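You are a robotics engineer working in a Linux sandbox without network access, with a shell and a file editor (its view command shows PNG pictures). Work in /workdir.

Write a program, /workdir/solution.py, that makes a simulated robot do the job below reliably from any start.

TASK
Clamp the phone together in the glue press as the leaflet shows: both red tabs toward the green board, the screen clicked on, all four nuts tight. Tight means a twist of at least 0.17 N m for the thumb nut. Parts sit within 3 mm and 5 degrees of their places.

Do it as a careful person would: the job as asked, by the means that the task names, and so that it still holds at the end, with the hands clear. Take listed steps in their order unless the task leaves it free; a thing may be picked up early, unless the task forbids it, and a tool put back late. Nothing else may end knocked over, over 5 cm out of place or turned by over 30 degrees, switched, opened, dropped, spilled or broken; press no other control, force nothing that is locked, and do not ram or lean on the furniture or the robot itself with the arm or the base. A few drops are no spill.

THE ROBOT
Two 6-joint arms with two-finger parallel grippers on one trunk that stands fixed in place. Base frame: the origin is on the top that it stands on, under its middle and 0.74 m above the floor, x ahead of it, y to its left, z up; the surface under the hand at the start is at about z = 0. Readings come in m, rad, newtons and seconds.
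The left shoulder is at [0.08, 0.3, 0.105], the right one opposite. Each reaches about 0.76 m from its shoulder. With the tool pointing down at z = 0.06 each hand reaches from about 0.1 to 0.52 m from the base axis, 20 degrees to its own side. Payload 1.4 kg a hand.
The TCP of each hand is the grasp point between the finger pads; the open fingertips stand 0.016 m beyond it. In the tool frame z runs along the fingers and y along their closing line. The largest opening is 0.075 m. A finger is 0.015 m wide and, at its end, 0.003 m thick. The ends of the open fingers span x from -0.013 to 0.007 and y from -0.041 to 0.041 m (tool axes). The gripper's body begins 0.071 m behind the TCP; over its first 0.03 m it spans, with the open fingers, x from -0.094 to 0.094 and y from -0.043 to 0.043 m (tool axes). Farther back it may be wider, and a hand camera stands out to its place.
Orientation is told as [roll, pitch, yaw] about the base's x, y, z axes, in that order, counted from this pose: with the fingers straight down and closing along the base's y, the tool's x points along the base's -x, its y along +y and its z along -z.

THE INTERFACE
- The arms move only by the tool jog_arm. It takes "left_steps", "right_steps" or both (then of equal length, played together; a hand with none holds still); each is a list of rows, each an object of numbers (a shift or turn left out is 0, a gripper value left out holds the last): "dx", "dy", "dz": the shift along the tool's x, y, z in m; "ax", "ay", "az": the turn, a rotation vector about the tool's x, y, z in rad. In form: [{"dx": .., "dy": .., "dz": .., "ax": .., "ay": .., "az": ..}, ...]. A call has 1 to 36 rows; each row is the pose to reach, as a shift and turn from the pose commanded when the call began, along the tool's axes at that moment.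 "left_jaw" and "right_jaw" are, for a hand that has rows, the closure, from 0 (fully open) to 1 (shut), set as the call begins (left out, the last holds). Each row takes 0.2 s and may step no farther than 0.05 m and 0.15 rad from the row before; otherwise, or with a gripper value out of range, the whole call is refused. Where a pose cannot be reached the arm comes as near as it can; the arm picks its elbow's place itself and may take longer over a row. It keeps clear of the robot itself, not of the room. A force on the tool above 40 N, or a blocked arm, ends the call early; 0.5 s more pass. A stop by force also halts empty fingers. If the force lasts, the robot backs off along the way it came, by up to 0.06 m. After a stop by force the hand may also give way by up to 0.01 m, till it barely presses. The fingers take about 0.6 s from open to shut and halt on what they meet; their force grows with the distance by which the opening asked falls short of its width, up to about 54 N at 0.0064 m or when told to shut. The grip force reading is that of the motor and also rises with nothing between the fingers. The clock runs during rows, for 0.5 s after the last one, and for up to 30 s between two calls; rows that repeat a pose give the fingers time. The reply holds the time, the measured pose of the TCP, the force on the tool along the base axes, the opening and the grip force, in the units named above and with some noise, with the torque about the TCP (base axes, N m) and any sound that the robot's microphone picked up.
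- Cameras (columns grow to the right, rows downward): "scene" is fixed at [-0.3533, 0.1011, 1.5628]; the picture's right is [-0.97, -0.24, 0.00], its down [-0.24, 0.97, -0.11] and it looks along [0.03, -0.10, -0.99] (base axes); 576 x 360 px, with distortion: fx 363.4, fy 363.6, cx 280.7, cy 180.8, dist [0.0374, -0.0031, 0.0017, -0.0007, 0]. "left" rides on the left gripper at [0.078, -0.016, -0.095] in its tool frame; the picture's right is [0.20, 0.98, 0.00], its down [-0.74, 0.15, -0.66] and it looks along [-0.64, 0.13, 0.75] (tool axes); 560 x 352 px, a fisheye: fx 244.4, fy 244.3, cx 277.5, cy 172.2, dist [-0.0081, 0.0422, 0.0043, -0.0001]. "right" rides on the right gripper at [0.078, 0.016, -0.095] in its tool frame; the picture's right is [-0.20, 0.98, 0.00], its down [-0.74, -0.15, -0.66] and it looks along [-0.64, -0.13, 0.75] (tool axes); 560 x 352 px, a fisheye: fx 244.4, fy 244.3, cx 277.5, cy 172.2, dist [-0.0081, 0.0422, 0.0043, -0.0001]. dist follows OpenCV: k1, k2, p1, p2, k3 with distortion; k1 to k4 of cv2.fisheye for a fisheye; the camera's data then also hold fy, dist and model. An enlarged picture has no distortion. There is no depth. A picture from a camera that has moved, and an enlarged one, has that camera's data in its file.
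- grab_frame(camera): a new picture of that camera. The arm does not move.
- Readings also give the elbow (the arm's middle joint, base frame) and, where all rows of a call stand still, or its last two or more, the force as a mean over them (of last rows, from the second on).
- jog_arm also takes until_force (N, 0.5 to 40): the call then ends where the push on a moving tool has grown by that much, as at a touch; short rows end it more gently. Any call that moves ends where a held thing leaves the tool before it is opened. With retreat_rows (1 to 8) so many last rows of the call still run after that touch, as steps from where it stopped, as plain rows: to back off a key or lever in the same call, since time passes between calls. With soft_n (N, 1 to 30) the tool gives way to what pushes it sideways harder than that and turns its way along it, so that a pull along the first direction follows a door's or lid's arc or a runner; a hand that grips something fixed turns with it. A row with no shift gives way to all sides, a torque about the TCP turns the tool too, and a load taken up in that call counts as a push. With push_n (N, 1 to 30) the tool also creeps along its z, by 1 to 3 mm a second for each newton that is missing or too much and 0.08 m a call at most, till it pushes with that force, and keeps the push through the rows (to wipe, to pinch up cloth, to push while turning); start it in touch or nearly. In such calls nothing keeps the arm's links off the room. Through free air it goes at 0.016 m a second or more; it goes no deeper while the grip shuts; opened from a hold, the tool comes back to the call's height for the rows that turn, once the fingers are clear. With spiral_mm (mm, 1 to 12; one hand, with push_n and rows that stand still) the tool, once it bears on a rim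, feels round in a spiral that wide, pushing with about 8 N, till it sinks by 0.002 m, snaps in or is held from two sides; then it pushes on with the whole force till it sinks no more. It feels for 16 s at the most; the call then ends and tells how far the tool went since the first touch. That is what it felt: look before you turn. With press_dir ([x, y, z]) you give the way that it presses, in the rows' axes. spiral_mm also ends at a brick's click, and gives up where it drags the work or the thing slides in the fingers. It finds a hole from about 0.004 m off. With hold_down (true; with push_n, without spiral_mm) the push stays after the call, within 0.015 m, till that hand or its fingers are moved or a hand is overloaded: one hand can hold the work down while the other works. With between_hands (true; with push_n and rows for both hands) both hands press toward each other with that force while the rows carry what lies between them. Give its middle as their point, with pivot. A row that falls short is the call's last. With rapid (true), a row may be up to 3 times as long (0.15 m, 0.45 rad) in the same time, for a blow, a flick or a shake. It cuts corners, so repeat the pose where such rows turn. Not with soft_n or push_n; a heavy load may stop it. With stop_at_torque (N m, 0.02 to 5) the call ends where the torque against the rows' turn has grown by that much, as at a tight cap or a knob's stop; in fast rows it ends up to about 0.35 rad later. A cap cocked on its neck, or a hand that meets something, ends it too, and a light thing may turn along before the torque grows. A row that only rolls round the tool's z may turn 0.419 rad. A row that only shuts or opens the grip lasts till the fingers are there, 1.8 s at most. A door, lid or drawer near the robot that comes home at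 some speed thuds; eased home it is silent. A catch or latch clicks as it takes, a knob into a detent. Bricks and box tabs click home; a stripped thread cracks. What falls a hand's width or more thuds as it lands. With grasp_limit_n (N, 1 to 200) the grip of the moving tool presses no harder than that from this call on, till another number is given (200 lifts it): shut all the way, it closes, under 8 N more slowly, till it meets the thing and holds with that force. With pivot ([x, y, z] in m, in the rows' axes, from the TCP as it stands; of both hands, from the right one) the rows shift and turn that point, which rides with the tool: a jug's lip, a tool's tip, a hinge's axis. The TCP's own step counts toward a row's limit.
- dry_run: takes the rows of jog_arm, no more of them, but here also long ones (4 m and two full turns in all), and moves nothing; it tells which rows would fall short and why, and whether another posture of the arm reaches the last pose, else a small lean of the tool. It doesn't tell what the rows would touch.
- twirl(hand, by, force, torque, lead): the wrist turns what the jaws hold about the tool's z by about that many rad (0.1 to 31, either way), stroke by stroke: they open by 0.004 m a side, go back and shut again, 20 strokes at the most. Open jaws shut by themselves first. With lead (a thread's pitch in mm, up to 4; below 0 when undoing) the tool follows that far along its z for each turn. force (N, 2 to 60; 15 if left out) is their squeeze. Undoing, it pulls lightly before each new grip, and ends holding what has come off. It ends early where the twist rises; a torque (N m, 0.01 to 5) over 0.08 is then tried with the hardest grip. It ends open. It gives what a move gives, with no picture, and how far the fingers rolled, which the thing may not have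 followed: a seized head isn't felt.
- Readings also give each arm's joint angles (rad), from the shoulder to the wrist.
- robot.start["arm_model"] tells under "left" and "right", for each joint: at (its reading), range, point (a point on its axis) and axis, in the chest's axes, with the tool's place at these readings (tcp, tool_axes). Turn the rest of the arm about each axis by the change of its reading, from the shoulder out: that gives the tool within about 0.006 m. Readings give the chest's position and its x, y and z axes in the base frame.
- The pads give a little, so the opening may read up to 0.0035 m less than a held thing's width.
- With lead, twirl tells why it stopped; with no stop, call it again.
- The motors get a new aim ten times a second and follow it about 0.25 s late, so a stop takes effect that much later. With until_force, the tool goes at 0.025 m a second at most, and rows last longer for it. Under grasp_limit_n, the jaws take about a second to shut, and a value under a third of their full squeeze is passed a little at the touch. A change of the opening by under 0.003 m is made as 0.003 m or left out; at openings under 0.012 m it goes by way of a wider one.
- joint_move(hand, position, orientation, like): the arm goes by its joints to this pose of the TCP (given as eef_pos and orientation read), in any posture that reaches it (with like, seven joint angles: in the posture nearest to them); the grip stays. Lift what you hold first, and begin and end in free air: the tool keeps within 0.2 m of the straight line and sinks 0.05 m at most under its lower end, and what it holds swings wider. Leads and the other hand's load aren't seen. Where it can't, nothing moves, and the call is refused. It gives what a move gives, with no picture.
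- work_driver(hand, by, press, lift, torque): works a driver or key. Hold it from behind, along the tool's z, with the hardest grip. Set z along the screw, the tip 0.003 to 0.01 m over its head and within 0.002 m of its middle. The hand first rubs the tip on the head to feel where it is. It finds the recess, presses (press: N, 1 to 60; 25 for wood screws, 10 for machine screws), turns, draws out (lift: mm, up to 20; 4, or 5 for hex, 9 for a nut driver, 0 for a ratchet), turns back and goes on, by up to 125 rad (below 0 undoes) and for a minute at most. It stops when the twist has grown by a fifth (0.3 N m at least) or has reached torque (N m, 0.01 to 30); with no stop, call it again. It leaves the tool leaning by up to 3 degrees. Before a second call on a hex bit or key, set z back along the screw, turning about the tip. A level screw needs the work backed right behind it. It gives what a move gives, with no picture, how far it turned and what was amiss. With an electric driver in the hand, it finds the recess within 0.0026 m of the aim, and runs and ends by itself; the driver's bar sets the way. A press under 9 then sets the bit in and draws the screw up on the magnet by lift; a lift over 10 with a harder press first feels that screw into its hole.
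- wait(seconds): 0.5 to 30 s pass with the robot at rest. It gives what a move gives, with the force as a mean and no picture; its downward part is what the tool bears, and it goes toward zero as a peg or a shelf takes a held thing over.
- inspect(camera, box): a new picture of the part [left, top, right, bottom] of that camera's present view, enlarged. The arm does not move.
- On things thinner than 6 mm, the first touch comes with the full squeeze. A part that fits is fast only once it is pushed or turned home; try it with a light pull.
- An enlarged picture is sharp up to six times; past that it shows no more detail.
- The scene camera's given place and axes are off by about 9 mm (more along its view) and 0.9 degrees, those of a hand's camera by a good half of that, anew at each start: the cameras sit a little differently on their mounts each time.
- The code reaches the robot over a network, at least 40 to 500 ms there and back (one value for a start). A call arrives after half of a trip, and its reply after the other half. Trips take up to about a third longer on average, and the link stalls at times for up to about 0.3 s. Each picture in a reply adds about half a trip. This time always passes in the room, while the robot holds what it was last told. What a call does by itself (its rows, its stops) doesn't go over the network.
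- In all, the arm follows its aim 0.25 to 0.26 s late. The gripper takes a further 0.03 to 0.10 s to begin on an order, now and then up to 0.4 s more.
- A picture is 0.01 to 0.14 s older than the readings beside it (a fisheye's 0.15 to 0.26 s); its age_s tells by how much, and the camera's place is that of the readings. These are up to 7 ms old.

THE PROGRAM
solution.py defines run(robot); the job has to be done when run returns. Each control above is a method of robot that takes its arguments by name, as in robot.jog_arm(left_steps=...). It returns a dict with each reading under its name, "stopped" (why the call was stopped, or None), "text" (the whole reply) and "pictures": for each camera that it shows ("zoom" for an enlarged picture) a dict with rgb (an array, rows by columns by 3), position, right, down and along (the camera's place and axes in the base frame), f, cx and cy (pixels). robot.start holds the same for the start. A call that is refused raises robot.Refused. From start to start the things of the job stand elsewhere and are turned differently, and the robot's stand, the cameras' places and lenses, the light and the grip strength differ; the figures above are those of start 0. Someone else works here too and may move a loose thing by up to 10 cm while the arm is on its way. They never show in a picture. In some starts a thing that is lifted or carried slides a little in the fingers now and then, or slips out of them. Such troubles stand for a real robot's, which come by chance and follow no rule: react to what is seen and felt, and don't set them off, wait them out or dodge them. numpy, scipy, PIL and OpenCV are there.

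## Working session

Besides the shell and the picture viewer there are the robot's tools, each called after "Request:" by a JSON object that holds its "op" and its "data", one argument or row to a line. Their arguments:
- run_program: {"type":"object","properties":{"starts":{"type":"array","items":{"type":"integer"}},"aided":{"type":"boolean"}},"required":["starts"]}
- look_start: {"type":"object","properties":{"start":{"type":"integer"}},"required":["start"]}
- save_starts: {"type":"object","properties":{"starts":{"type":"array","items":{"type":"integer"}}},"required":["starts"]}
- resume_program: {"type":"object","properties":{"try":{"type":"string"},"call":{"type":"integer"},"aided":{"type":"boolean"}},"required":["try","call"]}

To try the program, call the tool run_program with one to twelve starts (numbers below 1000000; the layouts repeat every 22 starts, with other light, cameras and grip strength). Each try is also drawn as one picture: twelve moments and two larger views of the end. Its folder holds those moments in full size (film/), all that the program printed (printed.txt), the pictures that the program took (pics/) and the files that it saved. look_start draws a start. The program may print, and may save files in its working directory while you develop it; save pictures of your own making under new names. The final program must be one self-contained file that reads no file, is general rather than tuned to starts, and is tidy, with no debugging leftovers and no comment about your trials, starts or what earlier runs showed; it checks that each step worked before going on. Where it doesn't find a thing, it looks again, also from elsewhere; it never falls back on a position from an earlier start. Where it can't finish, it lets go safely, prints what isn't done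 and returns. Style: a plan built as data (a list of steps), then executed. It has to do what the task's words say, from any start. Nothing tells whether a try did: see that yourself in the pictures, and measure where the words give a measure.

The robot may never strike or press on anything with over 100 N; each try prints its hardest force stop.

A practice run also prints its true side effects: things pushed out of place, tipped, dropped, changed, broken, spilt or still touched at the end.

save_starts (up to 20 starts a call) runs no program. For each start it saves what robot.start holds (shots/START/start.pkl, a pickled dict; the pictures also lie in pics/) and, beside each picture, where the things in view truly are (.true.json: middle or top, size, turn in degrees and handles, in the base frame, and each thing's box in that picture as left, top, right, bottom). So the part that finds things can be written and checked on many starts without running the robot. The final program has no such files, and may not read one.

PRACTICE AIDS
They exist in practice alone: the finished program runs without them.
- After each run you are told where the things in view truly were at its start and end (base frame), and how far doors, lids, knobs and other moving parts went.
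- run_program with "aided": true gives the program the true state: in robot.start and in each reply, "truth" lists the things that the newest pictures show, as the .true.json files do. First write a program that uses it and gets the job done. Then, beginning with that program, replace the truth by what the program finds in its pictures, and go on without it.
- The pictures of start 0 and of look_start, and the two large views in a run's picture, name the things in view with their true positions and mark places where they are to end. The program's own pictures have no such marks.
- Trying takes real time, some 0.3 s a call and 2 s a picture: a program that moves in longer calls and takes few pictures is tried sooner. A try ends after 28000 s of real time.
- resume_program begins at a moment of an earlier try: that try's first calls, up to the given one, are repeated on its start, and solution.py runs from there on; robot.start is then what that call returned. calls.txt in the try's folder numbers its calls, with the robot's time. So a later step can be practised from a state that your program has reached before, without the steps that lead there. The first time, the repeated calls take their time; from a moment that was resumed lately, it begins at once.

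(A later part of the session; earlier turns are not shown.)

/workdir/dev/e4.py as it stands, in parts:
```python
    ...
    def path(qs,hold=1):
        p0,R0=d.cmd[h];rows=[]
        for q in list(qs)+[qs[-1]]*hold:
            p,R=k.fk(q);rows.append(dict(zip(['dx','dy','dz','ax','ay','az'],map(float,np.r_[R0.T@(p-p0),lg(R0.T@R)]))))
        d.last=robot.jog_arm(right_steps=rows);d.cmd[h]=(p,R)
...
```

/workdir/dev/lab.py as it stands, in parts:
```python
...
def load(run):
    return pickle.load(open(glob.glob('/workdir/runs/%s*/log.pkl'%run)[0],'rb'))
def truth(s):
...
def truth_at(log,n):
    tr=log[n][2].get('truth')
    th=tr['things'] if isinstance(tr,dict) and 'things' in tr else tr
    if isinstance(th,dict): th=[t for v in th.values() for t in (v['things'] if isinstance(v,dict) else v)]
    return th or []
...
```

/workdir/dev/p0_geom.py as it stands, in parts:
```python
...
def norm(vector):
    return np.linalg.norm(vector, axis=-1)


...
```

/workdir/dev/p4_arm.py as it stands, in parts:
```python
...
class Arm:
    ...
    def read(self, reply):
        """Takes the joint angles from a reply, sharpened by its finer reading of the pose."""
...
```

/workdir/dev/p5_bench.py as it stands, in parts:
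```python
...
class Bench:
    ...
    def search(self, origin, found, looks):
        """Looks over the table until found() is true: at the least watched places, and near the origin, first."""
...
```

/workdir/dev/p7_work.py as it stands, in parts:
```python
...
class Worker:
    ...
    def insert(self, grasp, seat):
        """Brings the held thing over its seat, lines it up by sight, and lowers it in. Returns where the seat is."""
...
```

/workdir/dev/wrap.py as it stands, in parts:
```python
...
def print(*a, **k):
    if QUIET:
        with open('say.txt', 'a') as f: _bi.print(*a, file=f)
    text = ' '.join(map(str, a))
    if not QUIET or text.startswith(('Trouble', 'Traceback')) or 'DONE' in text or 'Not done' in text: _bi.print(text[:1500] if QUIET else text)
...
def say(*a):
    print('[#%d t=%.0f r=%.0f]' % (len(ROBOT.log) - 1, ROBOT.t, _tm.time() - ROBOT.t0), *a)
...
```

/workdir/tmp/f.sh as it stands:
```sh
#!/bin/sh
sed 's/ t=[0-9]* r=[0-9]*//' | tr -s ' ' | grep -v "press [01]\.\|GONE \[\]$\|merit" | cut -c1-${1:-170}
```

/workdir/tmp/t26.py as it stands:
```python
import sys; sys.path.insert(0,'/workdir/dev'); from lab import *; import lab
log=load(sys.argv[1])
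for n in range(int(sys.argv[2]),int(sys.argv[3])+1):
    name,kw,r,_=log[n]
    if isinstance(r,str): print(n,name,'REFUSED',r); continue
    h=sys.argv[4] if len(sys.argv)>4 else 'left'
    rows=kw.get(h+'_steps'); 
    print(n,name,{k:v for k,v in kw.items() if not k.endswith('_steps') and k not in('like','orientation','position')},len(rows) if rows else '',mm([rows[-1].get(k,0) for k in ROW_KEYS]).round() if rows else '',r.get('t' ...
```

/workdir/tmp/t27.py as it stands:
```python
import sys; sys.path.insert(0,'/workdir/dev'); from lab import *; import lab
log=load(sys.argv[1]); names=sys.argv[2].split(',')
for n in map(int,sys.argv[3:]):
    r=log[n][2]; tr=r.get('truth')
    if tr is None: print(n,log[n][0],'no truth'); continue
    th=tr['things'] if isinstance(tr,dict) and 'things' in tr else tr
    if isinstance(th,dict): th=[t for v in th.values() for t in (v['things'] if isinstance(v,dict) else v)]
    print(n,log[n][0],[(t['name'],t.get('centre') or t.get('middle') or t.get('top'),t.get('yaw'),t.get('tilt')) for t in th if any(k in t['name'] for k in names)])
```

```bash
cd /workdir; ls runs/023_start7/film | head -20; python tmp/t26.py 023_start7 270 280 right | cut -c1-250;  python tmp/t26.py 023_start7 273 280 left | cut -c1-250; python tmp/t26.py 023_start11 116 121 left | cut -c1-250
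```

```text
00_0s.png
01_36s.png
02_83s.png
03_144s.png
04_182s.png
05_261s.png
06_335s.png
07_468s.png
08_585s.png
09_726s.png
10_1001s.png
11_1076s.png
270 inspect {'camera': 'left', 'box': [210, 80, 452, 96]}   None None None None None None
271 jog_arm {'left_jaw': 0.0}   676.0 [0.2344, -0.2275, 0.1124] [-0.014, 0.267, 0.389] 0.075 [0.6, -0.2, -0.3] None
272 jog_arm {'right_jaw': 0.0} 13 [-120.   72.  -22.    1.  -12.  -22.] 679.5 [0.3212, -0.1157, 0.1025] [0.037, 0.046, 0.78] 0.075 [-3.6, -1.1, -1.0] None
273 grab_frame {'camera': 'right'}   None None None None None None
274 jog_arm {'right_jaw': 0.0} 13 [138. -19.  -3.  -1.  12.  22.] 684.5 [0.2369, -0.2254, 0.1107] [0.002, 0.26, 0.407] 0.075 [-1.8, -1.0, -0.9] None
275 jog_arm {'left_jaw': 0.0}   689.8 [0.2364, -0.2257, 0.1112] [0.002, 0.262, 0.407] 0.075 [-1.1, 0.1, 0.1] None
276 joint_move {'hand': 'left'}   690.9 [0.2364, -0.2257, 0.1112] [0.002, 0.262, 0.407] 0.075 [-1.5, 0.3, -1.0] None
277 joint_move {'hand': 'left'}   691.9 [0.2365, -0.2257, 0.1112] [0.002, 0.262, 0.407] 0.075 [-1.4, -0.6, -0.8] None
278 jog_arm {'left_jaw': 0.0}   692.9 [0.2365, -0.2256, 0.1112] [0.002, 0.262, 0.407] 0.075 [-0.9, 0.0, 0.5] None
279 joint_move {'hand': 'left'}   694.0 [0.2365, -0.2256, 0.1112] [0.002, 0.262, 0.407] 0.075 [-0.5, -0.7, 0.0] None
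280 joint_move {'hand': 'left'}   695.0 [0.2365, -0.2256, 0.1112] [0.002, 0.262, 0.407] 0.075 [-0.1, 0.1, 0.1] None
273 grab_frame {'camera': 'right'}   None None None None None None
274 jog_arm {'right_jaw': 0.0}   684.5 [0.1623, 0.4612, 0.1117] [0.002, 0.255, 0.997] 0.0749 [1.6, 1.0, 0.0] None
275 jog_arm {'left_jaw': 0.0} 25 [ 387. -427.  114.   -1.  -10.   11.] 689.8 [0.3223, -0.0858, 0.1021] [-0.012, 0.075, 0.805] 0.0749 [-3.6, 4.7, -1.6] None
276 joint_move {'hand': 'left'}   690.9 [0.3225, -0.0855, 0.1024] [-0.012, 0.075, 0.805] 0.0749 [-0.9, 0.7, 0.3] None
277 joint_move {'hand': 'left'}   691.9 [0.3227, -0.0854, 0.1024] [-0.012, 0.075, 0.805] 0.0749 [-1.0, 0.7, -0.8] None
278 jog_arm {'left_jaw': 0.0} 4 [24. -7.  7.  1. -0. -1.] 692.9 [0.3218, -0.0865, 0.1029] [-0.014, 0.075, 0.801] 0.0749 [-3.7, 4.7, -1.7] None
279 joint_move {'hand': 'left'}   694.0 [0.3221, -0.0862, 0.1031] [-0.014, 0.075, 0.803] 0.0749 [0.3, 0.8, -0.4] None
280 joint_move {'hand': 'left'}   695.0 [0.3223, -0.0861, 0.1031] [-0.014, 0.075, 0.803] 0.0749 [-0.2, 0.3, -0.5] None
116 jog_arm {} 4 [ -0.  -1. -15.  -0.  -0.  -1.] 310.1 [0.3581, -0.0303, 0.0313] [0.052, -0.072, -1.614] 0.0423 [0.3, 0.9, -2.2] None
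117 jog_arm {} 7 [ -3.   3. -73.   0.   0.  -0.] 313.7 [0.3651, -0.0376, 0.1084] [0.084, -0.108, -1.62] 0.0423 [-3.5, 4.9, -2.7] None
118 joint_move {'hand': 'left'}   314.7 [0.3666, -0.039, 0.1092] [0.092, -0.115, -1.618] 0.0423 [1.3, -0.8, 0.5] None
119 jog_arm {} 4 [ 10. -11.  -2.   2.   2.  -0.] 316.3 [0.3651, -0.0376, 0.1083] [0.082, -0.11, -1.618] 0.0423 [-1.6, 2.4, -1.9] None
120 joint_move {'hand': 'left'}   317.4 [0.3675, -0.0399, 0.1101] [0.094, -0.12, -1.62] 0.0423 [-2.6, 3.5, -1.0] None
121 joint_move {'hand': 'left'}   318.4 [0.3678, -0.0401, 0.11] [0.096, -0.12, -1.62] 0.0423 [-1.6, 1.4, -0.5] None
```

View /workdir/runs/023_start7/film.png

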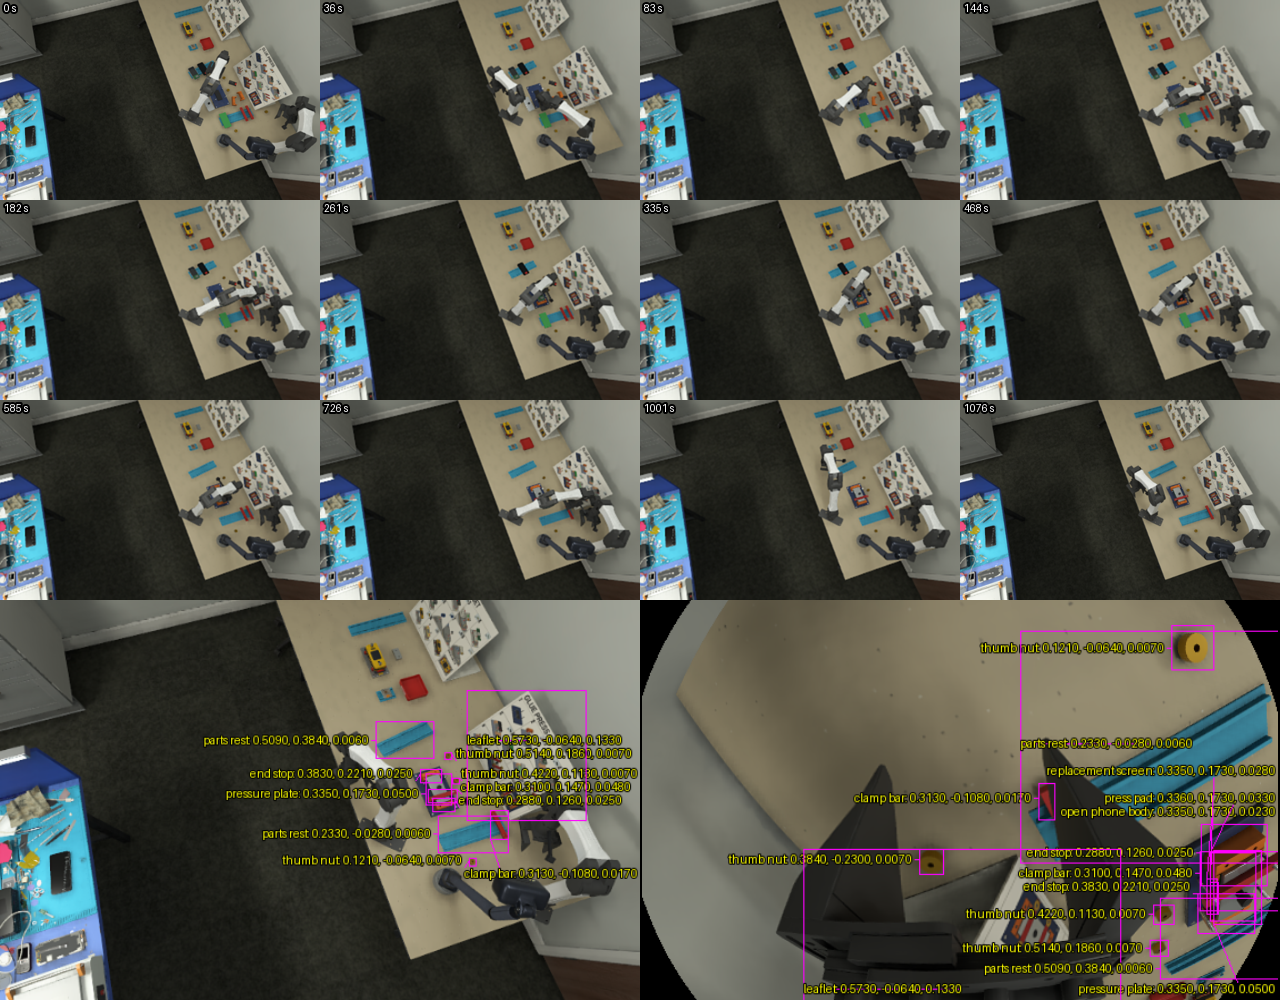

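```bash
cd /workdir; grep -n "=====\|Trouble" runs/023_start17/say.txt | tmp/f.sh 110 | head -60; awk '/bring nut 1/{f=1} f' runs/023_start17/say.txt | tmp/f.sh 150 | grep -v "nut [01]\.\|stroke" | head -70
```

```text
1:[#0] ===== find the press and the parts cpu 1
35:[#32] ===== put end stop 1 on its pins cpu 53
55:[#69] ===== put end stop 2 on its pins cpu 71
69:[#92] ===== lay the phone body between the stops cpu 80
84:[#117] ===== lay the battery in, its tab toward the board cpu 87
113:[#156] ===== lay the screen on, its tab toward the board cpu 115
127:[#179] ===== click the screen on cpu 122
131:[#186] ===== lay the pad on the screen cpu 122
149:[#214] ===== lay the pressure plate on the pad cpu 129
165:[#238] ===== put clamp bar 1 over its studs cpu 134
179:[#260] ===== put clamp bar 2 over its studs cpu 137
193:[#280] ===== screw nut 1 on cpu 139
220:[#341] ===== screw nut 2 on cpu 158
246:[#402] ===== screw nut 3 on cpu 168
273:[#467] ===== screw nut 4 on cpu 179
299:[#528] ===== bring nut 1 to bear on its bar cpu 187
304:[#544] ===== bring nut 2 to bear on its bar cpu 188
309:[#558] ===== bring nut 3 to bear on its bar cpu 190
313:[#568] ===== bring nut 4 to bear on its bar cpu 191
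317:[#578] ===== make the nuts firm, crosswise cpu 192
353:[#739] ===== tighten the nuts, crosswise cpu 199
447:Trouble: the fingers did not get down beside a nut.
532:Trouble: the press does not show where it should.
659:Trouble: the nuts do not get tight on a closed phone.
784:Trouble: the nuts do not get tight on a closed phone.
907:Trouble: the nuts do not get tight on a closed phone.
1030:Trouble: the nuts do not get tight on a closed phone.
1126:[#3490] ===== look the work over cpu 455
1131:Trouble: the end stop does not show in its place.
1140:Trouble: the end stop does not show in its place.
1149:Trouble: the end stop does not show in its place.
1158:Trouble: the end stop does not show in its place.
1167:Trouble: the end stop does not show in its place.
1176:Trouble: the end stop does not show in its place.
1185:Trouble: the end stop does not show in its place.
1194:Trouble: the end stop does not show in its place.
[#528] ===== bring nut 1 to bear on its bar cpu 187
[#544] ===== bring nut 2 to bear on its bar cpu 188
[#558] ===== bring nut 3 to bear on its bar cpu 190
[#568] ===== bring nut 4 to bear on its bar cpu 191
[#578] ===== make the nuts firm, crosswise cpu 192
[#596] wind 1.49 [ 0.02 0. 0.02 0.02 -0.02 -0.02 0.02 -0. 0. 0.02 0.02 0.06] drag 0.06 0.0227 52.4
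[#617] wind 1.62 [ 0. 0.02 0.03 0.02 -0.02 0.03 0.05 0.02 0.02 0.02 -0. -0. 0.02] drag 0.06 0.0224 51.7
[#638] wind 1.62 [-0.02 0.05 0. -0.02 0.03 0. 0.02 -0.04 -0.02 -0.02 0.02 -0.02 -0. ] drag 0.06 0.0227 52.1
[#659] wind 1.62 [-0. -0.02 0. -0. -0.02 -0.02 0.02 -0.02 -0.02 -0.02 0. 0.02 0. ] drag 0.06 0.0221 51.5
#673 jog_arm heard: pop pop
[#680] wind 1.49 [-0. 0.02 0. 0. -0.14 -0.12 0. 0.15 0.09 0.08 0.06 0.02] drag 0.06 0.0224 52.2
#691 jog_arm heard: snap snap
#692 jog_arm heard: pop pop
#697 jog_arm heard: snap snap
#698 jog_arm heard: pop pop
[#702] wind 1.49 [ 0.05 -0.08 0.1 0.06 0.08 0.14 0.09 0.16 0.08 0.16 0.12 0.2 0.18] drag 0.06 0.0221 51.9
#709 jog_arm heard: pop pop
#714 jog_arm heard: snap snap
[#714] wind 0.39 [0.1 0.11 0.2 0.18] drag 0.06 0.0224 51.3
#715 jog_arm heard: pop pop
[#726] wind 0.33 [0.14 0.16 0.48] drag 0.06 0.0224 51.8
[#737] wind 0.33 [-0.04 0.16 0.3 ] drag 0.06 0.0224 51.8
[#739] ===== tighten the nuts, crosswise cpu 199
[#760] wind 1.49 [-0.1 0.18 0.18 0.16 0.09 0.06 -0.02 0.06 0.23 0.22 0.2 0.03 -0.02 0.02 0.26] drag 0.06 0.0224 51.8
#761 jog_arm heard: snap snap
#762 jog_arm heard: pop pop
[#779] wind 0.91 [0.08 0.11 0.18 0.12 0.18 0.29 0.23 0.09 0.28 0.36] drag 0.06 0.0221 52.1
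[#788] wind 0.07 [0.42] drag 0.06 0.0224 52.1
#797 jog_arm heard: snap snap
#798 jog_arm heard: pop pop
[#798] wind 0.13 [0.24 0.42] drag 0.06 0.0224 52.6
[#811] wind 0.39 [0.22 0.18 0.09 0.36 0.46] drag 0.06 0.0224 51.7
[#824] wind 0.46 [0.34 0.24 0.12 0.15 0.44] drag 0.06 0.0224 52.3
[#834] wind 0.13 [0.36 0.38] drag 0.06 0.0227 52.2
[#844] wind 0.13 [0.24 0.42] drag 0.06 0.0221 52.4
[#857] wind 0.39 [0.22 0.16 0.06 0.34 0.48] drag 0.06 0.0224 52.1
[#871] wind 0.52 [0.3 0.28 0.18 0.1 0.11 0.42] drag 0.06 0.0224 52.0
[#881] wind 0.13 [0.32 0.4 ] drag 0.06 0.0224 52.5
[#892] wind 0.13 [0.26 0.38] drag 0.06 0.0221 52.5
[#905] wind 0.39 [0.24 0.16 0.15 0.46] drag 0.06 0.0224 52.3
[#920] wind 0.58 [0.24 0.24 0.22 0.18 0.09 0.16 0.42] drag 0.06 0.0224 51.4
[#930] wind 0.13 [0.36 0.42] drag 0.06 0.0227 51.7
[#940] wind 0.13 [0.18 0.4 ] drag 0.06 0.0224 52.2
[#953] wind 0.33 [0.24 0.11 0.18 0.38] drag 0.06 0.0221 51.8
[#964] wind 0.13 [0.3 0.36] drag 0.06 0.0227 51.9
[#974] wind 0.13 [0.32 0.42] drag 0.06 0.0227 51.8
[#984] wind 0.13 [0.16 0.42] drag 0.06 0.0221 52.1
[#997] wind 0.33 [0.18 0.1 0.32 0.44] drag 0.06 0.0224 51.9
[#1008] wind 0.20 [0.3 0.29 0.36] drag 0.06 0.0227 52.2
[#1018] wind 0.13 [0.24 0.38] drag 0.06 0.0227 51.5
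[#1029] wind 0.13 [0.18 0.38] drag 0.06 0.0224 51.9
[#1041] wind 0.33 [0.11 0.15 0.51] drag 0.06 0.0224 51.8
[#1051] wind 0.13 [0.28 0.34] drag 0.06 0.0224 52.2
[#1062] wind 0.13 [0.32 0.34] drag 0.06 0.0227 52.5
[#1074] wind 0.20 [0.24 0.32 0.5 ] drag 0.06 0.0224 51.9
[#1085] wind 0.33 [0.12 0.16 0.46] drag 0.06 0.0224 52.2
Trouble: the fingers did not get down beside a nut.
[#1093] TROUBLE
[#1107] wind 0.33 [0.16 0.14 0.5 ] drag 0.06 0.0224 52.4
[#1117] wind 0.13 [0.32 0.4 ] drag 0.06 0.0224 51.9
[#1127] wind 0.13 [0.36 0.42] drag 0.06 0.0227 51.8
[#1137] wind 0.20 [0.16 0.53] drag 0.06 0.0224 51.7
[#1148] wind 0.33 [0.09 0.16 0.46] drag 0.06 0.0224 51.7
[#1158] wind 0.13 [0.26 0.4 ] drag 0.06 0.0224 52.6
[#1168] wind 0.13 [0.34 0.44] drag 0.06 0.0224 51.4
[#1178] wind 0.20 [0.16 0.51] drag 0.06 0.0224 52.0
[#1190] wind 0.33 [0.14 0.2 0.36 0.5 ] drag 0.06 0.0224 52.0
[#1200] wind 0.13 [0.29 0.34] drag 0.06 0.0224 52.4
[#1210] wind 0.13 [0.32 0.44] drag 0.06 0.0224 52.0
[#1220] wind 0.20 [0.11 0.44] drag 0.06 0.0224 51.7
```

```bash
cd /workdir; awk '/put clamp bar 1/{f=1} f' runs/023_start17/say.txt | tmp/f.sh 150 | grep "nut [01]\.\|seat\|=====\|pull\|heard" | head -64; python tmp/t27.py 023_start17 "stop,bar,nut,plate,pad,screen,body" 280 580 661 683 742 | tr -d "'" | cut -c1-900
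```

```text
[#238] ===== put clamp bar 1 over its studs cpu 134
[#260] seat clamp bar 0.96 101 [-0.85 -0.02 -0.27 0.07 -0.13 0.34]
[#260] ===== put clamp bar 2 over its studs cpu 137
[#280] seat clamp bar 0.98 107 [ 0.18 0.34 -0.23 -0.07 0.37 -0.04]
[#280] ===== screw nut 1 on cpu 139
[#295] pull 2.69 [-0.14 -0.3 1.39 -0.25 -0.15 -0.27] [-1.3, 0.6, -12.2] [ -1.49 0.79 -0.16 0.34 0.12 -153.22]
[#302] nut 0.96 104 [ 0.27 -0.21 -0.22 0.04 0.02 -0. ] z 58.0
[#341] nut 0.96 104 [-0.37 -0.32 0.17 0.01 -0.05 0. ] z 53.5
[#341] ===== screw nut 2 on cpu 158
[#360] pull 3.16 [ 0.62 -0.79 1.78 -0.47 -0.19 -0.23] [-3.8, -1.3, -17.5] [ -0.6 0.02 -1.3 0.3 -0.04 -179.78]
[#367] nut 0.98 101 [ 0.24 -0.31 -0.42 0.02 0.03 0. ] z 57.8
[#402] nut 0.94 102 [-0.43 0.18 0.51 -0.02 -0.03 -0. ] z 53.8
[#402] ===== screw nut 3 on cpu 168
[#420] pull 2.07 [ 0.55 -0.88 2.57 -0.47 -0.37 -0.15] [-1.9, 0.1, -17.0] [ -0.95 1.03 0.01 0.49 0.44 -117.86]
[#427] nut 0.94 102 [ 0.15 -0.22 -0.16 0.02 0.02 -0. ] z 58.0
[#467] nut 0.98 106 [-0.36 -0.28 0.51 0.01 -0.01 0. ] z 53.8
[#467] ===== screw nut 4 on cpu 179
[#486] pull 3.28 [-1.04 -0.76 1.76 0.06 0.58 -0.12] [-0.2, 2.3, -15.9] [ 2.06 1.32 -0.4 -0.84 0.26 172.82]
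[#493] nut 0.92 99 [-0.04 -0.37 -0.68 0.03 -0.02 0. ] z 57.5
[#528] nut 0.94 102 [-0.07 0.26 0.19 -0.02 -0.03 0. ] z 53.5
[#528] ===== bring nut 1 to bear on its bar cpu 187
[#534] nut 0.94 102 [ 0.34 -0.21 0.21 0.03 0.01 0. ] z 53.7
[#544] ===== bring nut 2 to bear on its bar cpu 188
[#548] nut 1.0 108 [ 0.26 -0.23 -0.31 0.03 0.02 -0. ] z 53.5
[#558] ===== bring nut 3 to bear on its bar cpu 190
[#562] nut 0.94 102 [ 0.1 -0.14 -0.53 0.03 0.01 0. ] z 53.3
[#568] ===== bring nut 4 to bear on its bar cpu 191
[#573] nut 0.94 102 [-0.02 -0.26 -0.19 0.01 -0.01 0. ] z 53.3
[#578] ===== make the nuts firm, crosswise cpu 192
[#582] nut 0.95 103 [-0.16 -0.29 -0.39 0.02 -0.04 0. ] z 52.4
[#602] nut 0.96 104 [-0.48 0.12 0.42 0. -0.05 -0. ] z 53.2
[#623] nut 0.92 99 [-0.27 0.23 0.42 -0.02 -0.03 -0. ] z 53.2
[#644] nut 0.99 107 [-0.26 -0.04 0.37 -0.01 -0.02 0. ] z 53.2
[#665] nut 0.98 106 [-0.2 -0.39 -0.09 0.03 -0.03 -0. ] z 52.3
#673 jog_arm heard: pop pop
[#686] nut 0.95 103 [-0.54 0.25 -0.27 -0.01 -0.06 0. ] z 53.0
#691 jog_arm heard: snap snap
#692 jog_arm heard: pop pop
#697 jog_arm heard: snap snap
#698 jog_arm heard: pop pop
[#708] nut 0.87 94 [-0.11 0.14 -0.83 -0.02 -0.03 0. ] z 52.4
#709 jog_arm heard: pop pop
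#714 jog_arm heard: snap snap
#715 jog_arm heard: pop pop
[#720] nut 0.95 103 [-0.1 -0.08 -0.21 0.02 -0.01 0. ] z 53.0
[#732] nut 0.95 103 [-0.32 -0.34 0.09 0.04 -0.02 -0. ] z 52.4
[#739] ===== tighten the nuts, crosswise cpu 199
[#743] nut 0.96 104 [-0.4 -0.3 0.04 0.03 -0.03 -0. ] z 52.4
#761 jog_arm heard: snap snap
#762 jog_arm heard: pop pop
[#766] nut 0.97 105 [-0.53 0.32 0.05 -0.04 -0.05 0. ] z 53.0
[#785] nut 0.98 106 [-0.22 0.23 0.74 -0.04 -0.01 0. ] z 53.1
[#794] nut 0.99 107 [-0.12 -0.1 0.03 -0.01 -0.02 0. ] z 53.0
#797 jog_arm heard: snap snap
#798 jog_arm heard: pop pop
[#804] nut 0.95 103 [-0.31 -0.27 -0.13 0.03 -0.03 0. ] z 52.3
[#817] nut 0.94 102 [-0.43 0.05 -0.11 -0.01 -0.05 0. ] z 52.9
[#830] nut 0.97 105 [-0.26 0.17 -0.19 -0.02 -0.04 0. ] z 52.9
[#840] nut 0.96 104 [-0.18 -0.04 -0. -0.02 -0.01 0. ] z 53.0
[#850] nut 0.95 103 [-0.34 -0.27 0.04 0.03 -0.03 0. ] z 52.3
[#863] nut 0.96 104 [-0.23 0.41 -0.51 -0.02 -0.03 0. ] z 52.4
[#877] nut 0.94 102 [-0.37 0.35 0.03 -0.05 -0.05 0. ] z 53.0
[#887] nut 0.94 102 [-0.09 -0.11 -0.04 -0.01 -0.02 0. ] z 53.0
[#898] nut 0.97 105 [-0.29 -0.32 0.05 0.04 -0.02 0. ] z 52.4
280 inspect [(end stop, [0.265, -0.057, 0.025], -90.0, 0), (end stop, [0.265, 0.077, 0.025], 90.0, 0), (open phone body, [0.265, 0.011, 0.023], -90.0, 0), (press pad, [0.265, 0.01, 0.033], -90.0, 0), (pressure plate, [0.264, 0.01, 0.05], -90.0, 0), (clamp bar, [0.265, 0.047, 0.048], -90.0, 0), (clamp bar, [0.265, -0.026, 0.048], 90.0, 0), (replacement screen, [0.265, 0.011, 0.028], -90.0, 0), (thumb nut, [0.402, -0.067, 0.007], 103.0, 0), (thumb nut, [0.288, 0.122, 0.007], -107.0, 0), (thumb nut, [0.172, 0.103, 0.007], -79.0, 0), (thumb nut, [0.168, 0.032, 0.007], -67.0, 0)]
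580 jog_arm [(end stop, [0.265, -0.057, 0.025], -90.0, 0), (end stop, [0.265, 0.077, 0.025], 90.0, 0), (open phone body, [0.265, 0.011, 0.023], -90.0, 0), (press pad, [0.265, 0.01, 0.033], -90.0, 0), (pressure plate, [0.264, 0.01, 0.05], -90.0, 0), (clamp bar, [0.265, 0.047, 0.048], -90.0, 0), (clamp bar, [0.265, -0.026, 0.048], 90.0, 0), (replacement screen, [0.265, 0.011, 0.028], -90.0, 0), (thumb nut, [0.218, 0.046, 0.06], -87.0, 0), (thumb nut, [0.312, 0.046, 0.06], 131.0, 0), (thumb nut, [0.312, -0.026, 0.059], 29.0, 0), (thumb nut, [0.218, -0.026, 0.06], 38.0, 0)]
661 jog_arm [(end stop, [0.265, -0.057, 0.025], -90.0, 0), (end stop, [0.265, 0.077, 0.025], 90.0, 0), (open phone body, [0.265, 0.011, 0.023], -90.0, 0), (press pad, [0.266, 0.01, 0.033], -90.0, 0), (pressure plate, [0.265, 0.01, 0.05], -89.0, 0), (clamp bar, [0.265, 0.045, 0.048], -90.0, 0), (clamp bar, [0.266, -0.025, 0.047], 90.0, 0), (replacement screen, [0.265, 0.011, 0.028], -90.0, 0), (thumb nut, [0.218, 0.046, 0.06], -180.0, 0), (thumb nut, [0.312, 0.046, 0.06], 40.0, 0), (thumb nut, [0.312, -0.026, 0.059], -54.0, 0), (thumb nut, [0.218, -0.026, 0.06], -54.0, 0)]
683 jog_arm [(end stop, [0.266, -0.057, 0.026], -91.0, 2), (end stop, [0.265, 0.077, 0.025], 90.0, 0), (open phone body, [0.265, 0.011, 0.023], -90.0, 0), (press pad, [0.267, 0.009, 0.033], -90.0, 0), (pressure plate, [0.266, 0.01, 0.05], -89.0, 0), (clamp bar, [0.264, 0.045, 0.048], -90.0, 0), (clamp bar, [0.266, -0.026, 0.047], 90.0, 0), (replacement screen, [0.265, 0.011, 0.028], -90.0, 0), (thumb nut, [0.218, 0.046, 0.06], -160.0, 0), (thumb nut, [0.312, 0.046, 0.06], 57.0, 0), (thumb nut, [0.312, -0.026, 0.059], -134.0, 0), (thumb nut, [0.218, -0.026, 0.06], -95.0, 0)]
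742 grab_frame [(end stop, [0.267, -0.059, 0.035], -92.0, 15), (end stop, [0.273, 0.078, 0.041], 89.0, 27), (open phone body, [0.264, 0.011, 0.023], -90.0, 0), (press pad, [0.27, 0.008, 0.033], -92.0, 0), (pressure plate, [0.269, 0.008, 0.049], -91.0, 0), (clamp bar, [0.264, 0.045, 0.048], -90.0, 1), (clamp bar, [0.266, -0.027, 0.047], 90.0, 0), (replacement screen, [0.264, 0.012, 0.028], -92.0, 0), (thumb nut, [0.218, 0.046, 0.059], 120.0, 0), (thumb nut, [0.312, 0.046, 0.06], 65.0, 0), (thumb nut, [0.312, -0.026, 0.059], -144.0, 0), (thumb nut, [0.218, -0.026, 0.059], -151.0, 0)]
```

```bash
cd /workdir; for d in runs/023_start{0,1,5,6,10,12,16,19} runs/022_start{3,9,13,15}; do echo "$d pops $(grep -c 'heard: pop' $d/say.txt) winds $(grep -c ' wind ' $d/say.txt)"; done; for s in 1 5 6; do echo; echo START $s; awk '/bring nut 1/{f=1} f' runs/023_start$s/say.txt | tmp/f.sh 150 | grep "nut [01]\.\|wind\|heard\|tighten" | sed 's/.* z \([0-9.]*\)$/z\1/; s/ drag.*/\n/; s/jog_arm heard: \([a-z]*\) .*/\1/' | tr '\n' ' ' | sed 's/  z/\nz/g; s/=====/\n/' | cut -c1-200 | head -26; done
```

```text
runs/023_start0 pops 12 winds 32
runs/023_start1 pops 6 winds 27
runs/023_start5 pops 3 winds 20
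runs/023_start6 pops 0 winds 21
runs/023_start10 pops 1 winds 24
runs/023_start12 pops 5 winds 26
runs/023_start16 pops 2 winds 24
runs/023_start19 pops 0 winds 19
runs/022_start3 pops 0 winds 12
runs/022_start9 pops 1 winds 12
runs/022_start13 pops 1 winds 19
runs/022_start15 pops 0 winds 16

START 1
z54.1 z53.3 z53.2 z53.4 z52.6 [#672] wind 1.62 [-0.05 -0.02 0.01 -0.02 0.01 0. 0.01 -0.03 0. 0.01 -0.01 -0.02 0.02]
z53.0 [#693] wind 1.62 [-0.03 -0.02 -0.03 -0.03 -0.02 -0.03 -0.03 -0.01 -0.03 0. 0. 0.01 0. ]
z54.6 [#715] wind 1.62 [-0.03 -0.01 -0.02 0.04 0.01 0.01 0. 0. 0. -0.01 0. -0.02 0.01]
z53.0 [#737] wind 1.62 [ 0.03 0.01 -0.03 0. 0.02 0.04 0. 0.02 0. 0. 0.01 0.01 -0.02]
z52.3 #747 pop #748 snap #749 pop [#755] wind 1.17 [ 0.04 0.03 0.09 -0.05 0.21 0.03 0.03 0.06 0.04 0.3 ]
z52.8 #765 snap #766 pop [#776] wind 1.62 [ 0. -0.01 0.02 0.02 0.03 -0.01 0.01 0.02 -0.01 0.01 0. -0.04 0. ]
z54.4 [#798] wind 1.62 [ 0.01 0.08 0.13 0.07 0.01 0.04 0.05 0.03 0.01 0.05 -0.02 -0.01 -0.01]
z52.9 [#820] wind 1.62 [ 0.01 -0.01 -0.02 -0.01 -0.01 -0.01 -0.01 0.01 0. -0.03 0. -0.01 0.01]
z52.2 [#833] wind 0.39 [0.09 0.16 0.14 0.27]
z52.7 #844 snap #845 pop #851 snap [#852] wind 1.23 [ 0. 0.03 0.02 -0.01 0. 0. 0. 0. 0.15 0.43]
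z53.8 [#874] wind 1.62 [0.04 0.08 0.07 0.06 0.09 0.02 0.06 0.11 0.11 0.08 0.07 0.11 0.11]  #875 pop z52.7 #885 snap #886 pop #893 snap [#896] wind 1.62 [ 0.02 0.02 0.05 0.04 0.02 0.03 -0.02 0.02 0.03 
z52.3 [#906] wind 0.07 [0.4]
z52.5 [#916] wind 0.07 [0.45]
z54.1 [#933] wind 0.78 [0.08 0.18 0.14 0.13 0.16 0.15 0.16 0.23]
z52.5 [#944] wind 0.13 [0.16 0.19]  [#946] 
 tighten the nuts, crosswise cpu 202 z52.4 [#954] wind 0.07 [0.42]
z52.5 [#964] wind 0.07 [0.47]
z53.8 [#978] wind 0.33 [0.3 0.25 0.16 0.29 0.36]
z52.4 z52.3 [#997] wind 0.07 [0.42]
z52.4 [#1006] wind 0.07 [0.4]
z53.6 [#1016] wind 0.13 [0.34 0.28]
z52.4 [#1035] wind 0.78 [0.15 0.18 0.22 0.18 0.22 0.23 0.21 0.3 0.29 0.3 0.34]
z52.3 [#1044] wind 0.07 [0.4]
z52.5 [#1053] wind 0.07 [0.38]
z53.6 [#1063] wind 0.13 [0.36 0.27]
z52.4 [#1076] wind 0.33 [0.27 0.19 0.21 0.32 0.37]  

START 5
z53.7 z52.6 z53.4 z53.4 z53.0 [#624] wind 1.62 [ 0.02 -0.01 -0.01 -0.03 -0.01 0. 0.07 -0.01 -0.02 -0.02 0.01 0. -0.01]
z52.8 [#645] wind 1.62 [-0.03 -0.01 -0.01 -0.01 0. 0. 0. -0.01 -0.03 0.01 -0.05 -0.04 -0.01]
z53.6 [#666] wind 1.62 [-0.03 0.01 -0.01 -0.01 -0.02 0. -0.04 -0.03 0. 0.02 -0.01 0. -0.02]
z52.8 [#688] wind 1.62 [-0.02 0.01 0.03 0.02 -0.01 -0.01 0. 0.03 0.04 -0.02 0.02 -0.01 -0.01]
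z52.8 [#710] wind 1.62 [ 0. 0.04 0. 0. 0.04 0.02 0.02 0.04 -0.01 0.02 0.04 0.03 0.04]
z52.6 #722 pop [#727] wind 1.04 [0.01 0.01 0.01 0.08 0.15 0.18 0.11 0.14 0.2 ]
z53.4 #738 snap #739 pop [#740] wind 0.46 [0.11 0.1 0.14 0.21]
z52.7 #761 snap [#762] wind 1.62 [-0.03 0. 0.01 0.03 0.02 0.05 0.02 0.05 -0.03 0.02 0.04 0.12 0.07]
z52.6 [#772] wind 0.07 [0.33]
z52.6 [#781] wind 0.07 [0.32]
z53.3 #792 pop [#797] wind 0.97 [0.09 0.13 0.12 0.12 0.12 0.15 0.14 0.2 ]
z52.4 #809 snap [#819] wind 1.56 [0.02 0.01 0.04 0.1 0.12 0.1 0.13 0.09 0.09 0.14 0.12 0.17 0.17]
z52.5 [#829] wind 0.07 [0.37]
z52.6 [#838] wind 0.07 [0.31]
z53.0 [#853] wind 0.72 [0.07 0.07 0.11 0.17 0.14 0.17 0.19]
z52.2 [#864] wind 0.13 [0.22 0.24]  [#866] 
 tighten the nuts, crosswise cpu 210 z52.6 [#875] wind 0.07 [0.38]
z52.7 [#885] wind 0.13 [0.28 0.39]
z52.9 [#900] wind 0.46 [0.22 0.2 0.24 0.24 0.27 0.3 0.34]
z52.2 [#913] wind 0.26 [0.21 0.25 0.34 0.32]  

START 6
z53.5 z53.2 z53.2 z53.4 z52.6 [#606] wind 1.62 [ 0.03 0.01 0. 0. 0.03 0.02 -0.01 0.02 0.09 0.06 0.06 0.12 0.15]
z52.9 [#626] wind 1.49 [ 0.02 -0.01 0. 0.02 0.01 0.03 0.04 0.08 0.07 0.12 0.12 0.07]
z52.4 [#637] wind 0.20 [0.16 0.17 0.19]
z52.7 [#658] wind 1.62 [0.02 0.04 0.03 0.02 0.09 0.03 0.07 0.02 0.06 0.03 0.06 0. 0.09]
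z52.2 [#668] wind 0.13 [0.22 0.21]
z52.9 [#679] wind 0.26 [0.14 0.18 0.2 ]
z52.3 [#690] wind 0.26 [0.07 0.21 0.2 ]
z52.4 [#713] wind 1.62 [0.1 0.09 0.09 0.12 0.15 0.15 0.13 0.17 0.17 0.16 0.17 0.15 0.15 0.14 0.22]  [#715] 
 tighten the nuts, crosswise cpu 171 z52.3 [#734] wind 1.36 [0.03 0.06 0.07 0.04 0.08 0.08 0.13 0.14 0.17 0.26 0.26 0.3 0.33]
z52.9 [#762] wind 1.43 [0.13 0.15 0.27 0.25 0.25 0.23 0.21 0.21 0.21 0.27 0.23 0.23 0.24 0.26 0.3 0.23 0.22 0.25 0.29 0.25]
z52.6 [#784] wind 1.36 [0.06 0.11 0.1 0.06 0.13 0.17 0.13 0.17 0.11 0.21 0.25 0.27 0.34 0.38]
z52.1 [#801] wind 0.58 [0.25 0.27 0.29 0.31 0.28 0.29 0.26 0.34 0.29]
z52.0 [#819] wind 0.71 [0.17 0.19 0.09 0.22 0.24 0.25 0.26 0.31 0.29 0.33]
z52.5 [#831] wind 0.26 [0.28 0.29 0.32 0.33]
z52.1 [#845] wind 0.46 [0.18 0.18 0.11 0.27 0.27 0.37]
z52.0 [#861] wind 0.52 [0.28 0.28 0.3 0.26 0.3 0.27 0.32 0.31]
z52.0 [#875] wind 0.46 [0.06 0.21 0.25 0.25 0.29 0.33]
z52.7 [#890] wind 0.46 [0.25 0.22 0.26 0.3 0.29 0.32 0.33]
z52.1 [#903] wind 0.33 [0.23 0.3 0.25 0.31 0.34]
z52.1 [#914] wind 0.20 [0.26 0.31 0.34]
z52.0 [#925] wind 0.20 [0.29 0.32 0.35]  
```

```bash
cd /workdir; cat > tmp/t50.py <<'E'
import sys; sys.path.insert(0,'/workdir/dev'); from lab import *; import lab
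log=load(sys.argv[1]); a,b=int(sys.argv[2]),int(sys.argv[3]); last=None
for n in range(a,b):
    r=log[n][2]
    if isinstance(r,str): continue
    th=[(t['centre'],t['yaw'],t.get('tilt')) for t in truth_at(log,n) if 'nut' in t['name'] and t['centre'][2]>0.05]
    if th!=last: print(n,log[n][0],'pics' if r.get('pictures') else '',th)
    last=th
E
python tmp/t50.py 023_start17 285 345 | cut -c1-200; awk '/screw nut 1/{f=1} /screw nut 2/{f=0} f' runs/023_start17/say.txt | tmp/f.sh 120
```

```text
285 jog_arm  []
289 jog_arm  [([0.311, -0.025, 0.073], 10.0, 1)]
292 jog_arm  [([0.312, -0.026, 0.07], 10.0, 1)]
293 jog_arm  [([0.312, -0.026, 0.065], 11.0, 0)]
294 jog_arm  [([0.312, -0.026, 0.065], -142.0, 0)]
305 jog_arm  [([0.312, -0.026, 0.064], 20.0, 0)]
309 jog_arm  [([0.312, -0.026, 0.064], 179.0, 0)]
313 jog_arm  [([0.312, -0.026, 0.063], -23.0, 0)]
317 jog_arm  [([0.312, -0.026, 0.063], 139.0, 0)]
319 jog_arm  [([0.312, -0.026, 0.063], 140.0, 0)]
321 jog_arm  [([0.312, -0.026, 0.062], -62.0, 0)]
323 jog_arm  [([0.312, -0.026, 0.062], -61.0, 0)]
325 jog_arm  [([0.312, -0.026, 0.062], 98.0, 0)]
329 jog_arm  [([0.312, -0.026, 0.061], -100.0, 0)]
331 jog_arm  [([0.312, -0.026, 0.061], -99.0, 0)]
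333 jog_arm  [([0.312, -0.026, 0.061], 60.0, 0)]
334 jog_arm  [([0.312, -0.026, 0.061], 59.0, 0)]
336 jog_arm  [([0.312, -0.026, 0.061], 60.0, 0)]
337 jog_arm  [([0.312, -0.026, 0.06], -18.0, 0)]
[#280] ===== screw nut 1 on cpu 139
[#280] sweep left 12
[#280] sweep right 31
[#280] plan right thumb nut direct cost 0.00 hold [ 0. 0. 19.5 0. 0. 0. ] open 0.0376
[#284] close 0.97 105 [-0.75 -0.58 0.91 -0.54 0.17 -0. ] at [168.67 104.12 1.18 0.14 -0.3 -0.01] f 927
[#286] down [ 1.15 0.63 0.56 0.28 -0.19 -0.01] [-1.3, -2.5, 0.7]
[#287] grip 0.0227 30.9 [-0.8 0. -2.27 0. -0.18 0. ]
[#291] load 0 0.99 66 [-0.23 -0.08 0.87 0.07 -0.26 -0.15]
[#291] off [ 0.83 -0.46 1.19 0.24 0.36 0.5 ]
[#292] settled [-0.16 -0.07 0.2 0.11 0.19 0.11]
[#293] lowered 0.0 [-0.55 0.06 -0.19 -0.12 0.05 0.01] [0.9, 3.0, 7.9]
[#295] pull 2.69 [-0.14 -0.3 1.39 -0.25 -0.15 -0.27] [-1.3, 0.6, -12.2] [ -1.49 0.79 -0.16 0.34 0.12 -153.22]
[#302] nut 0.96 104 [ 0.27 -0.21 -0.22 0.04 0.02 -0. ] z 58.0
[#305] stroke 3.50, 25.9 left 0.0227 [-0.49 0.03 -0.47] [ 0.92 -0.67 -0.06] [2.2, 1.6, -0.2] [0.04, -0.01, 0.06]
[#309] stroke 3.50, 22.4 left 0.0224 [ 0.36 -0.52 -0.03] [ 1.24 -0.51 -0.27] [0.9, 1.0, 0.5] [0.1, -0.1, 0.07]
[#313] stroke 3.51, 18.9 left 0.023 [-0.64 0.25 -0. ] [ 0.97 -0.81 -0.45] [1.7, 1.5, 1.1] [-0.04, 0.03, 0.02]
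[#317] stroke 3.50, 15.4 left 0.0227 [ 0.84 -0.53 0.24] [ 0.94 -0.36 -0.36] [1.6, 1.8, -0.4] [0.06, -0.09, 0.01]
[#321] stroke 3.51, 11.9 left 0.0224 [-0.03 -0.14 0.61] [ 1.14 -0.82 -0.37] [2.5, 2.9, 0.4] [0.0, -0.04, 0.05]
[#325] stroke 3.51, 8.4 left 0.023 [ 0.52 -0.62 0.2 ] [ 0.97 -0.45 -0.33] [3.5, 2.8, 0.1] [0.0, 0.01, 0.09]
[#329] stroke 3.50, 4.9 left 0.0227 [-0.28 0.05 -0.18] [ 0.85 -0.74 -0.43] [1.7, 2.5, 0.6] [0.09, -0.03, 0.02]
[#333] stroke 3.50, 1.4 left 0.0224 [ 0.34 -0.36 0.24] [ 0.91 -0.56 -0.3 ] [2.7, 1.6, 1.0] [0.08, -0.12, 0.03]
[#337] stroke 1.36, 0.0 left 0.023 [ 0.24 -0.23 0.13] [ 0.17 -1.12 -0.36] [-1.8, -2.6, -0.4] [-0.03, 0.12, 0.03]
[#341] nut 0.96 104 [-0.37 -0.32 0.17 0.01 -0.05 0. ] z 53.5
```

```bash
cd /workdir; cat > tmp/t51.py <<'E'
import sys,re; sys.path.insert(0,'/workdir/dev'); from lab import *; import lab
def nut_tracks(log,upto=None):
    tr={}
    for n in range(1,upto or len(log)):
        if isinstance(log[n][2],str) or log[n][2].get('truth') is None: continue
        for t in truth_at(log,n):
            if 'nut' in t['name'] and 0.055<t['centre'][2]<0.0675:
                c=np.array(t['centre'][:2]); k=next((k for k in tr if norm(c-k)<0.006),tuple(c))
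                if not tr.get(k) or tr[k][-1][1:]!=(t['centre'][2],t['yaw']): tr.setdefault(k,[]).append((n,t['centre'][2],t['yaw']))
    out={}
    for k,v in tr.items():
        if len(v)<8: continue
        th=np.r_[0,np.cumsum([(a[2]-b[2]+40)%360-40 for a,b in zip(v,v[1:])])]
        z=np.array([x[1] for x in v])*1000; ok=th>20
        lo,hi=(z-.5+th/360)[ok].max(),(z+.5+th/360)[ok].min()
        out[k]=(np.array([x[0] for x in v]),th,lo-7,hi-7)
    return out
if __name__=='__main__':
  for run in sys.argv[1:]:
    log=load(run); say_=open(glob.glob('/workdir/runs/%s*/say.txt'%run)[0]).read()
    pops=[int(x) for x in re.findall(r'#(\d+) jog_arm heard: pop',say_)]
    firm=int(re.search(r'#(\d+) [^\n]*===== (make the nuts|tighten)',say_).group(1))
    T=nut_tracks(log,1200); print(run,'pops',len(pops))
    for k,(n,th,lo,hi) in T.items():
        h=lambda m:(lo+hi)/2-th[np.searchsorted(n,m,'right')-1]/360
        print('  ',k,'z0 %.2f..%.2f'%(lo,hi),'first',th[1:3].round(),'at firm %.2f'%h(firm),'at pop %.2f'%(h(pops[0]) if pops else 0),'end %.2f'%h(1200))
E
python tmp/t51.py 023_start17 023_start0 023_start1/ 023_start5 023_start6 023_start10 023_start12 023_start16 023_start19 2>&1 | tail -60
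```

```text
023_start17 pops 11
   (np.float64(0.312), np.float64(-0.026)) z0 58.37..58.45 first [153. 351.] at firm 52.46 at pop 52.15 end 51.97
   (np.float64(0.218), np.float64(0.046)) z0 58.47..58.48 first [178. 375.] at firm 52.83 at pop 52.58 end 52.23
   (np.float64(0.218), np.float64(-0.026)) z0 58.57..58.49 first [116. 115.] at firm 53.00 at pop 52.74 end 52.47
   (np.float64(0.312), np.float64(0.046)) z0 58.34..58.56 first [184. 183.] at firm 53.23 at pop 52.98 end 53.06
Traceback (most recent call last):
  File "/workdir/tmp/t51.py", line 23, in <module>
    T=nut_tracks(log,1200); print(run,'pops',len(pops))
  File "/workdir/tmp/t51.py", line 5, in nut_tracks
    if isinstance(log[n][2],str) or log[n][2].get('truth') is None: continue
                  ~~~^^^
IndexError: list index out of range
```

```bash
cd /workdir; sed -i 's/range(1,upto or len(log))/range(1,min(upto or 9999,len(log)))/; s/tuple(c))$/tuple(c.tolist()))/' tmp/t51.py; sed -i "s#'/workdir/runs/%s\*/log.pkl'%run#'/workdir/runs/%s/log.pkl'%run if os.path.isdir('/workdir/runs/'+run) else '/workdir/runs/%s*/log.pkl'%run#" dev/lab.py; sed -i "s#'/workdir/runs/%s\*/say.txt'#'/workdir/runs/%s/say.txt'#" tmp/t51.py; python tmp/t51.py 023_start0 023_start1 023_start5 023_start6 023_start10 023_start12 023_start16 023_start19 2>&1 | tail -60
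```

```text
023_start0 pops 12
   (0.312, -0.126) z0 58.42..58.44 first [125. 129.] at firm 52.69 at pop 52.02 end 52.08
   (0.218, -0.054) z0 58.48..58.49 first [124. 322.] at firm 53.14 at pop 52.63 end 52.45
   (0.218, -0.126) z0 58.42..58.49 first [118. 115.] at firm 53.43 at pop 53.20 end 53.14
   (0.312, -0.054) z0 58.45..58.47 first [203. 197.] at firm 53.30 at pop 53.04 end 52.46
023_start1 pops 6
   (0.312, -0.126) z0 58.36..58.46 first [146. 147.] at firm 52.41 at pop 52.12 end 52.21
   (0.218, -0.054) z0 58.50..58.48 first [126. 127.] at firm 53.20 at pop 52.94 end 52.51
   (0.218, -0.126) z0 58.45..58.47 first [113. 114.] at firm 53.43 at pop 53.17 end 52.46
   (0.312, -0.054) z0 58.45..58.47 first [228. 426.] at firm 53.19 at pop 52.93 end 52.31
023_start5 pops 3
   (0.312, -0.076) z0 58.42..58.44 first [205. 203.] at firm 52.70 at pop 52.19 end 52.26
   (0.218, -0.004) z0 58.50..58.57 first [183. 385.] at firm 52.94 at pop 52.63 end 52.53
   (0.218, -0.078) z0 58.51..58.53 first [221. 423.] at firm 53.01 at pop 52.76 end 52.42
   (0.312, -0.004) z0 58.44..58.46 first [213. 209.] at firm 53.18 at pop 52.91 end 52.38
023_start6 pops 0
   (0.312, 0.024) z0 58.42..58.44 first [159. 159.] at firm 52.64 at pop 0.00 end 52.03
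   (0.218, 0.096) z0 58.45..58.47 first [107. 301.] at firm 52.62 at pop 0.00 end 52.09
   (0.218, 0.024) z0 58.36..58.47 first [108. 311.] at firm 52.29 at pop 0.00 end 52.01
   (0.312, 0.096) z0 58.45..58.47 first [109. 306.] at firm 52.79 at pop 0.00 end 52.10
023_start10 pops 1
   (0.312, -0.026) z0 58.43..58.45 first [178. 179.] at firm 52.75 at pop 52.23 end 52.12
   (0.218, 0.046) z0 58.45..58.47 first [204. 406.] at firm 52.87 at pop 52.46 end 52.13
   (0.218, -0.026) z0 58.45..58.46 first [119. 321.] at firm 52.95 at pop 52.69 end 52.13
   (0.312, 0.046) z0 58.45..58.44 first [222. 419.] at firm 52.94 at pop 52.76 end 52.20
023_start12 pops 5
   (0.312, -0.126) z0 58.44..58.46 first [106. 105.] at firm 52.68 at pop 52.15 end 52.19
   (0.218, -0.054) z0 58.52..58.46 first [105. 295.] at firm 53.15 at pop 52.68 end 52.47
   (0.218, -0.126) z0 58.49..58.48 first [162. 352.] at firm 53.35 at pop 52.87 end 52.47
   (0.312, -0.054) z0 58.44..58.46 first [120. 310.] at firm 53.04 at pop 52.58 end 52.33
023_start16 pops 2
   (0.312, -0.026) z0 58.44..58.46 first [224. 425.] at firm 52.60 at pop 52.30 end 52.11
   (0.218, 0.046) z0 58.46..58.47 first [228. 425.] at firm 53.06 at pop 52.81 end 52.18
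   (0.218, -0.026) z0 58.51..58.50 first [122. 320.] at firm 52.99 at pop 52.71 end 52.17
   (0.312, 0.046) z0 58.44..58.47 first [179. 377.] at firm 53.00 at pop 52.74 end 52.15
023_start19 pops 0
   (0.312, 0.174) z0 58.38..58.45 first [125. 318.] at firm 52.44 at pop 0.00 end 52.12
   (0.218, 0.246) z0 58.45..58.47 first [164. 165.] at firm 52.73 at pop 0.00 end 52.43
   (0.218, 0.174) z0 58.44..58.46 first [183. 184.] at firm 52.94 at pop 0.00 end 52.31
   (0.312, 0.246) z0 58.46..58.47 first [111. 113.] at firm 52.88 at pop 0.00 end 52.28
```

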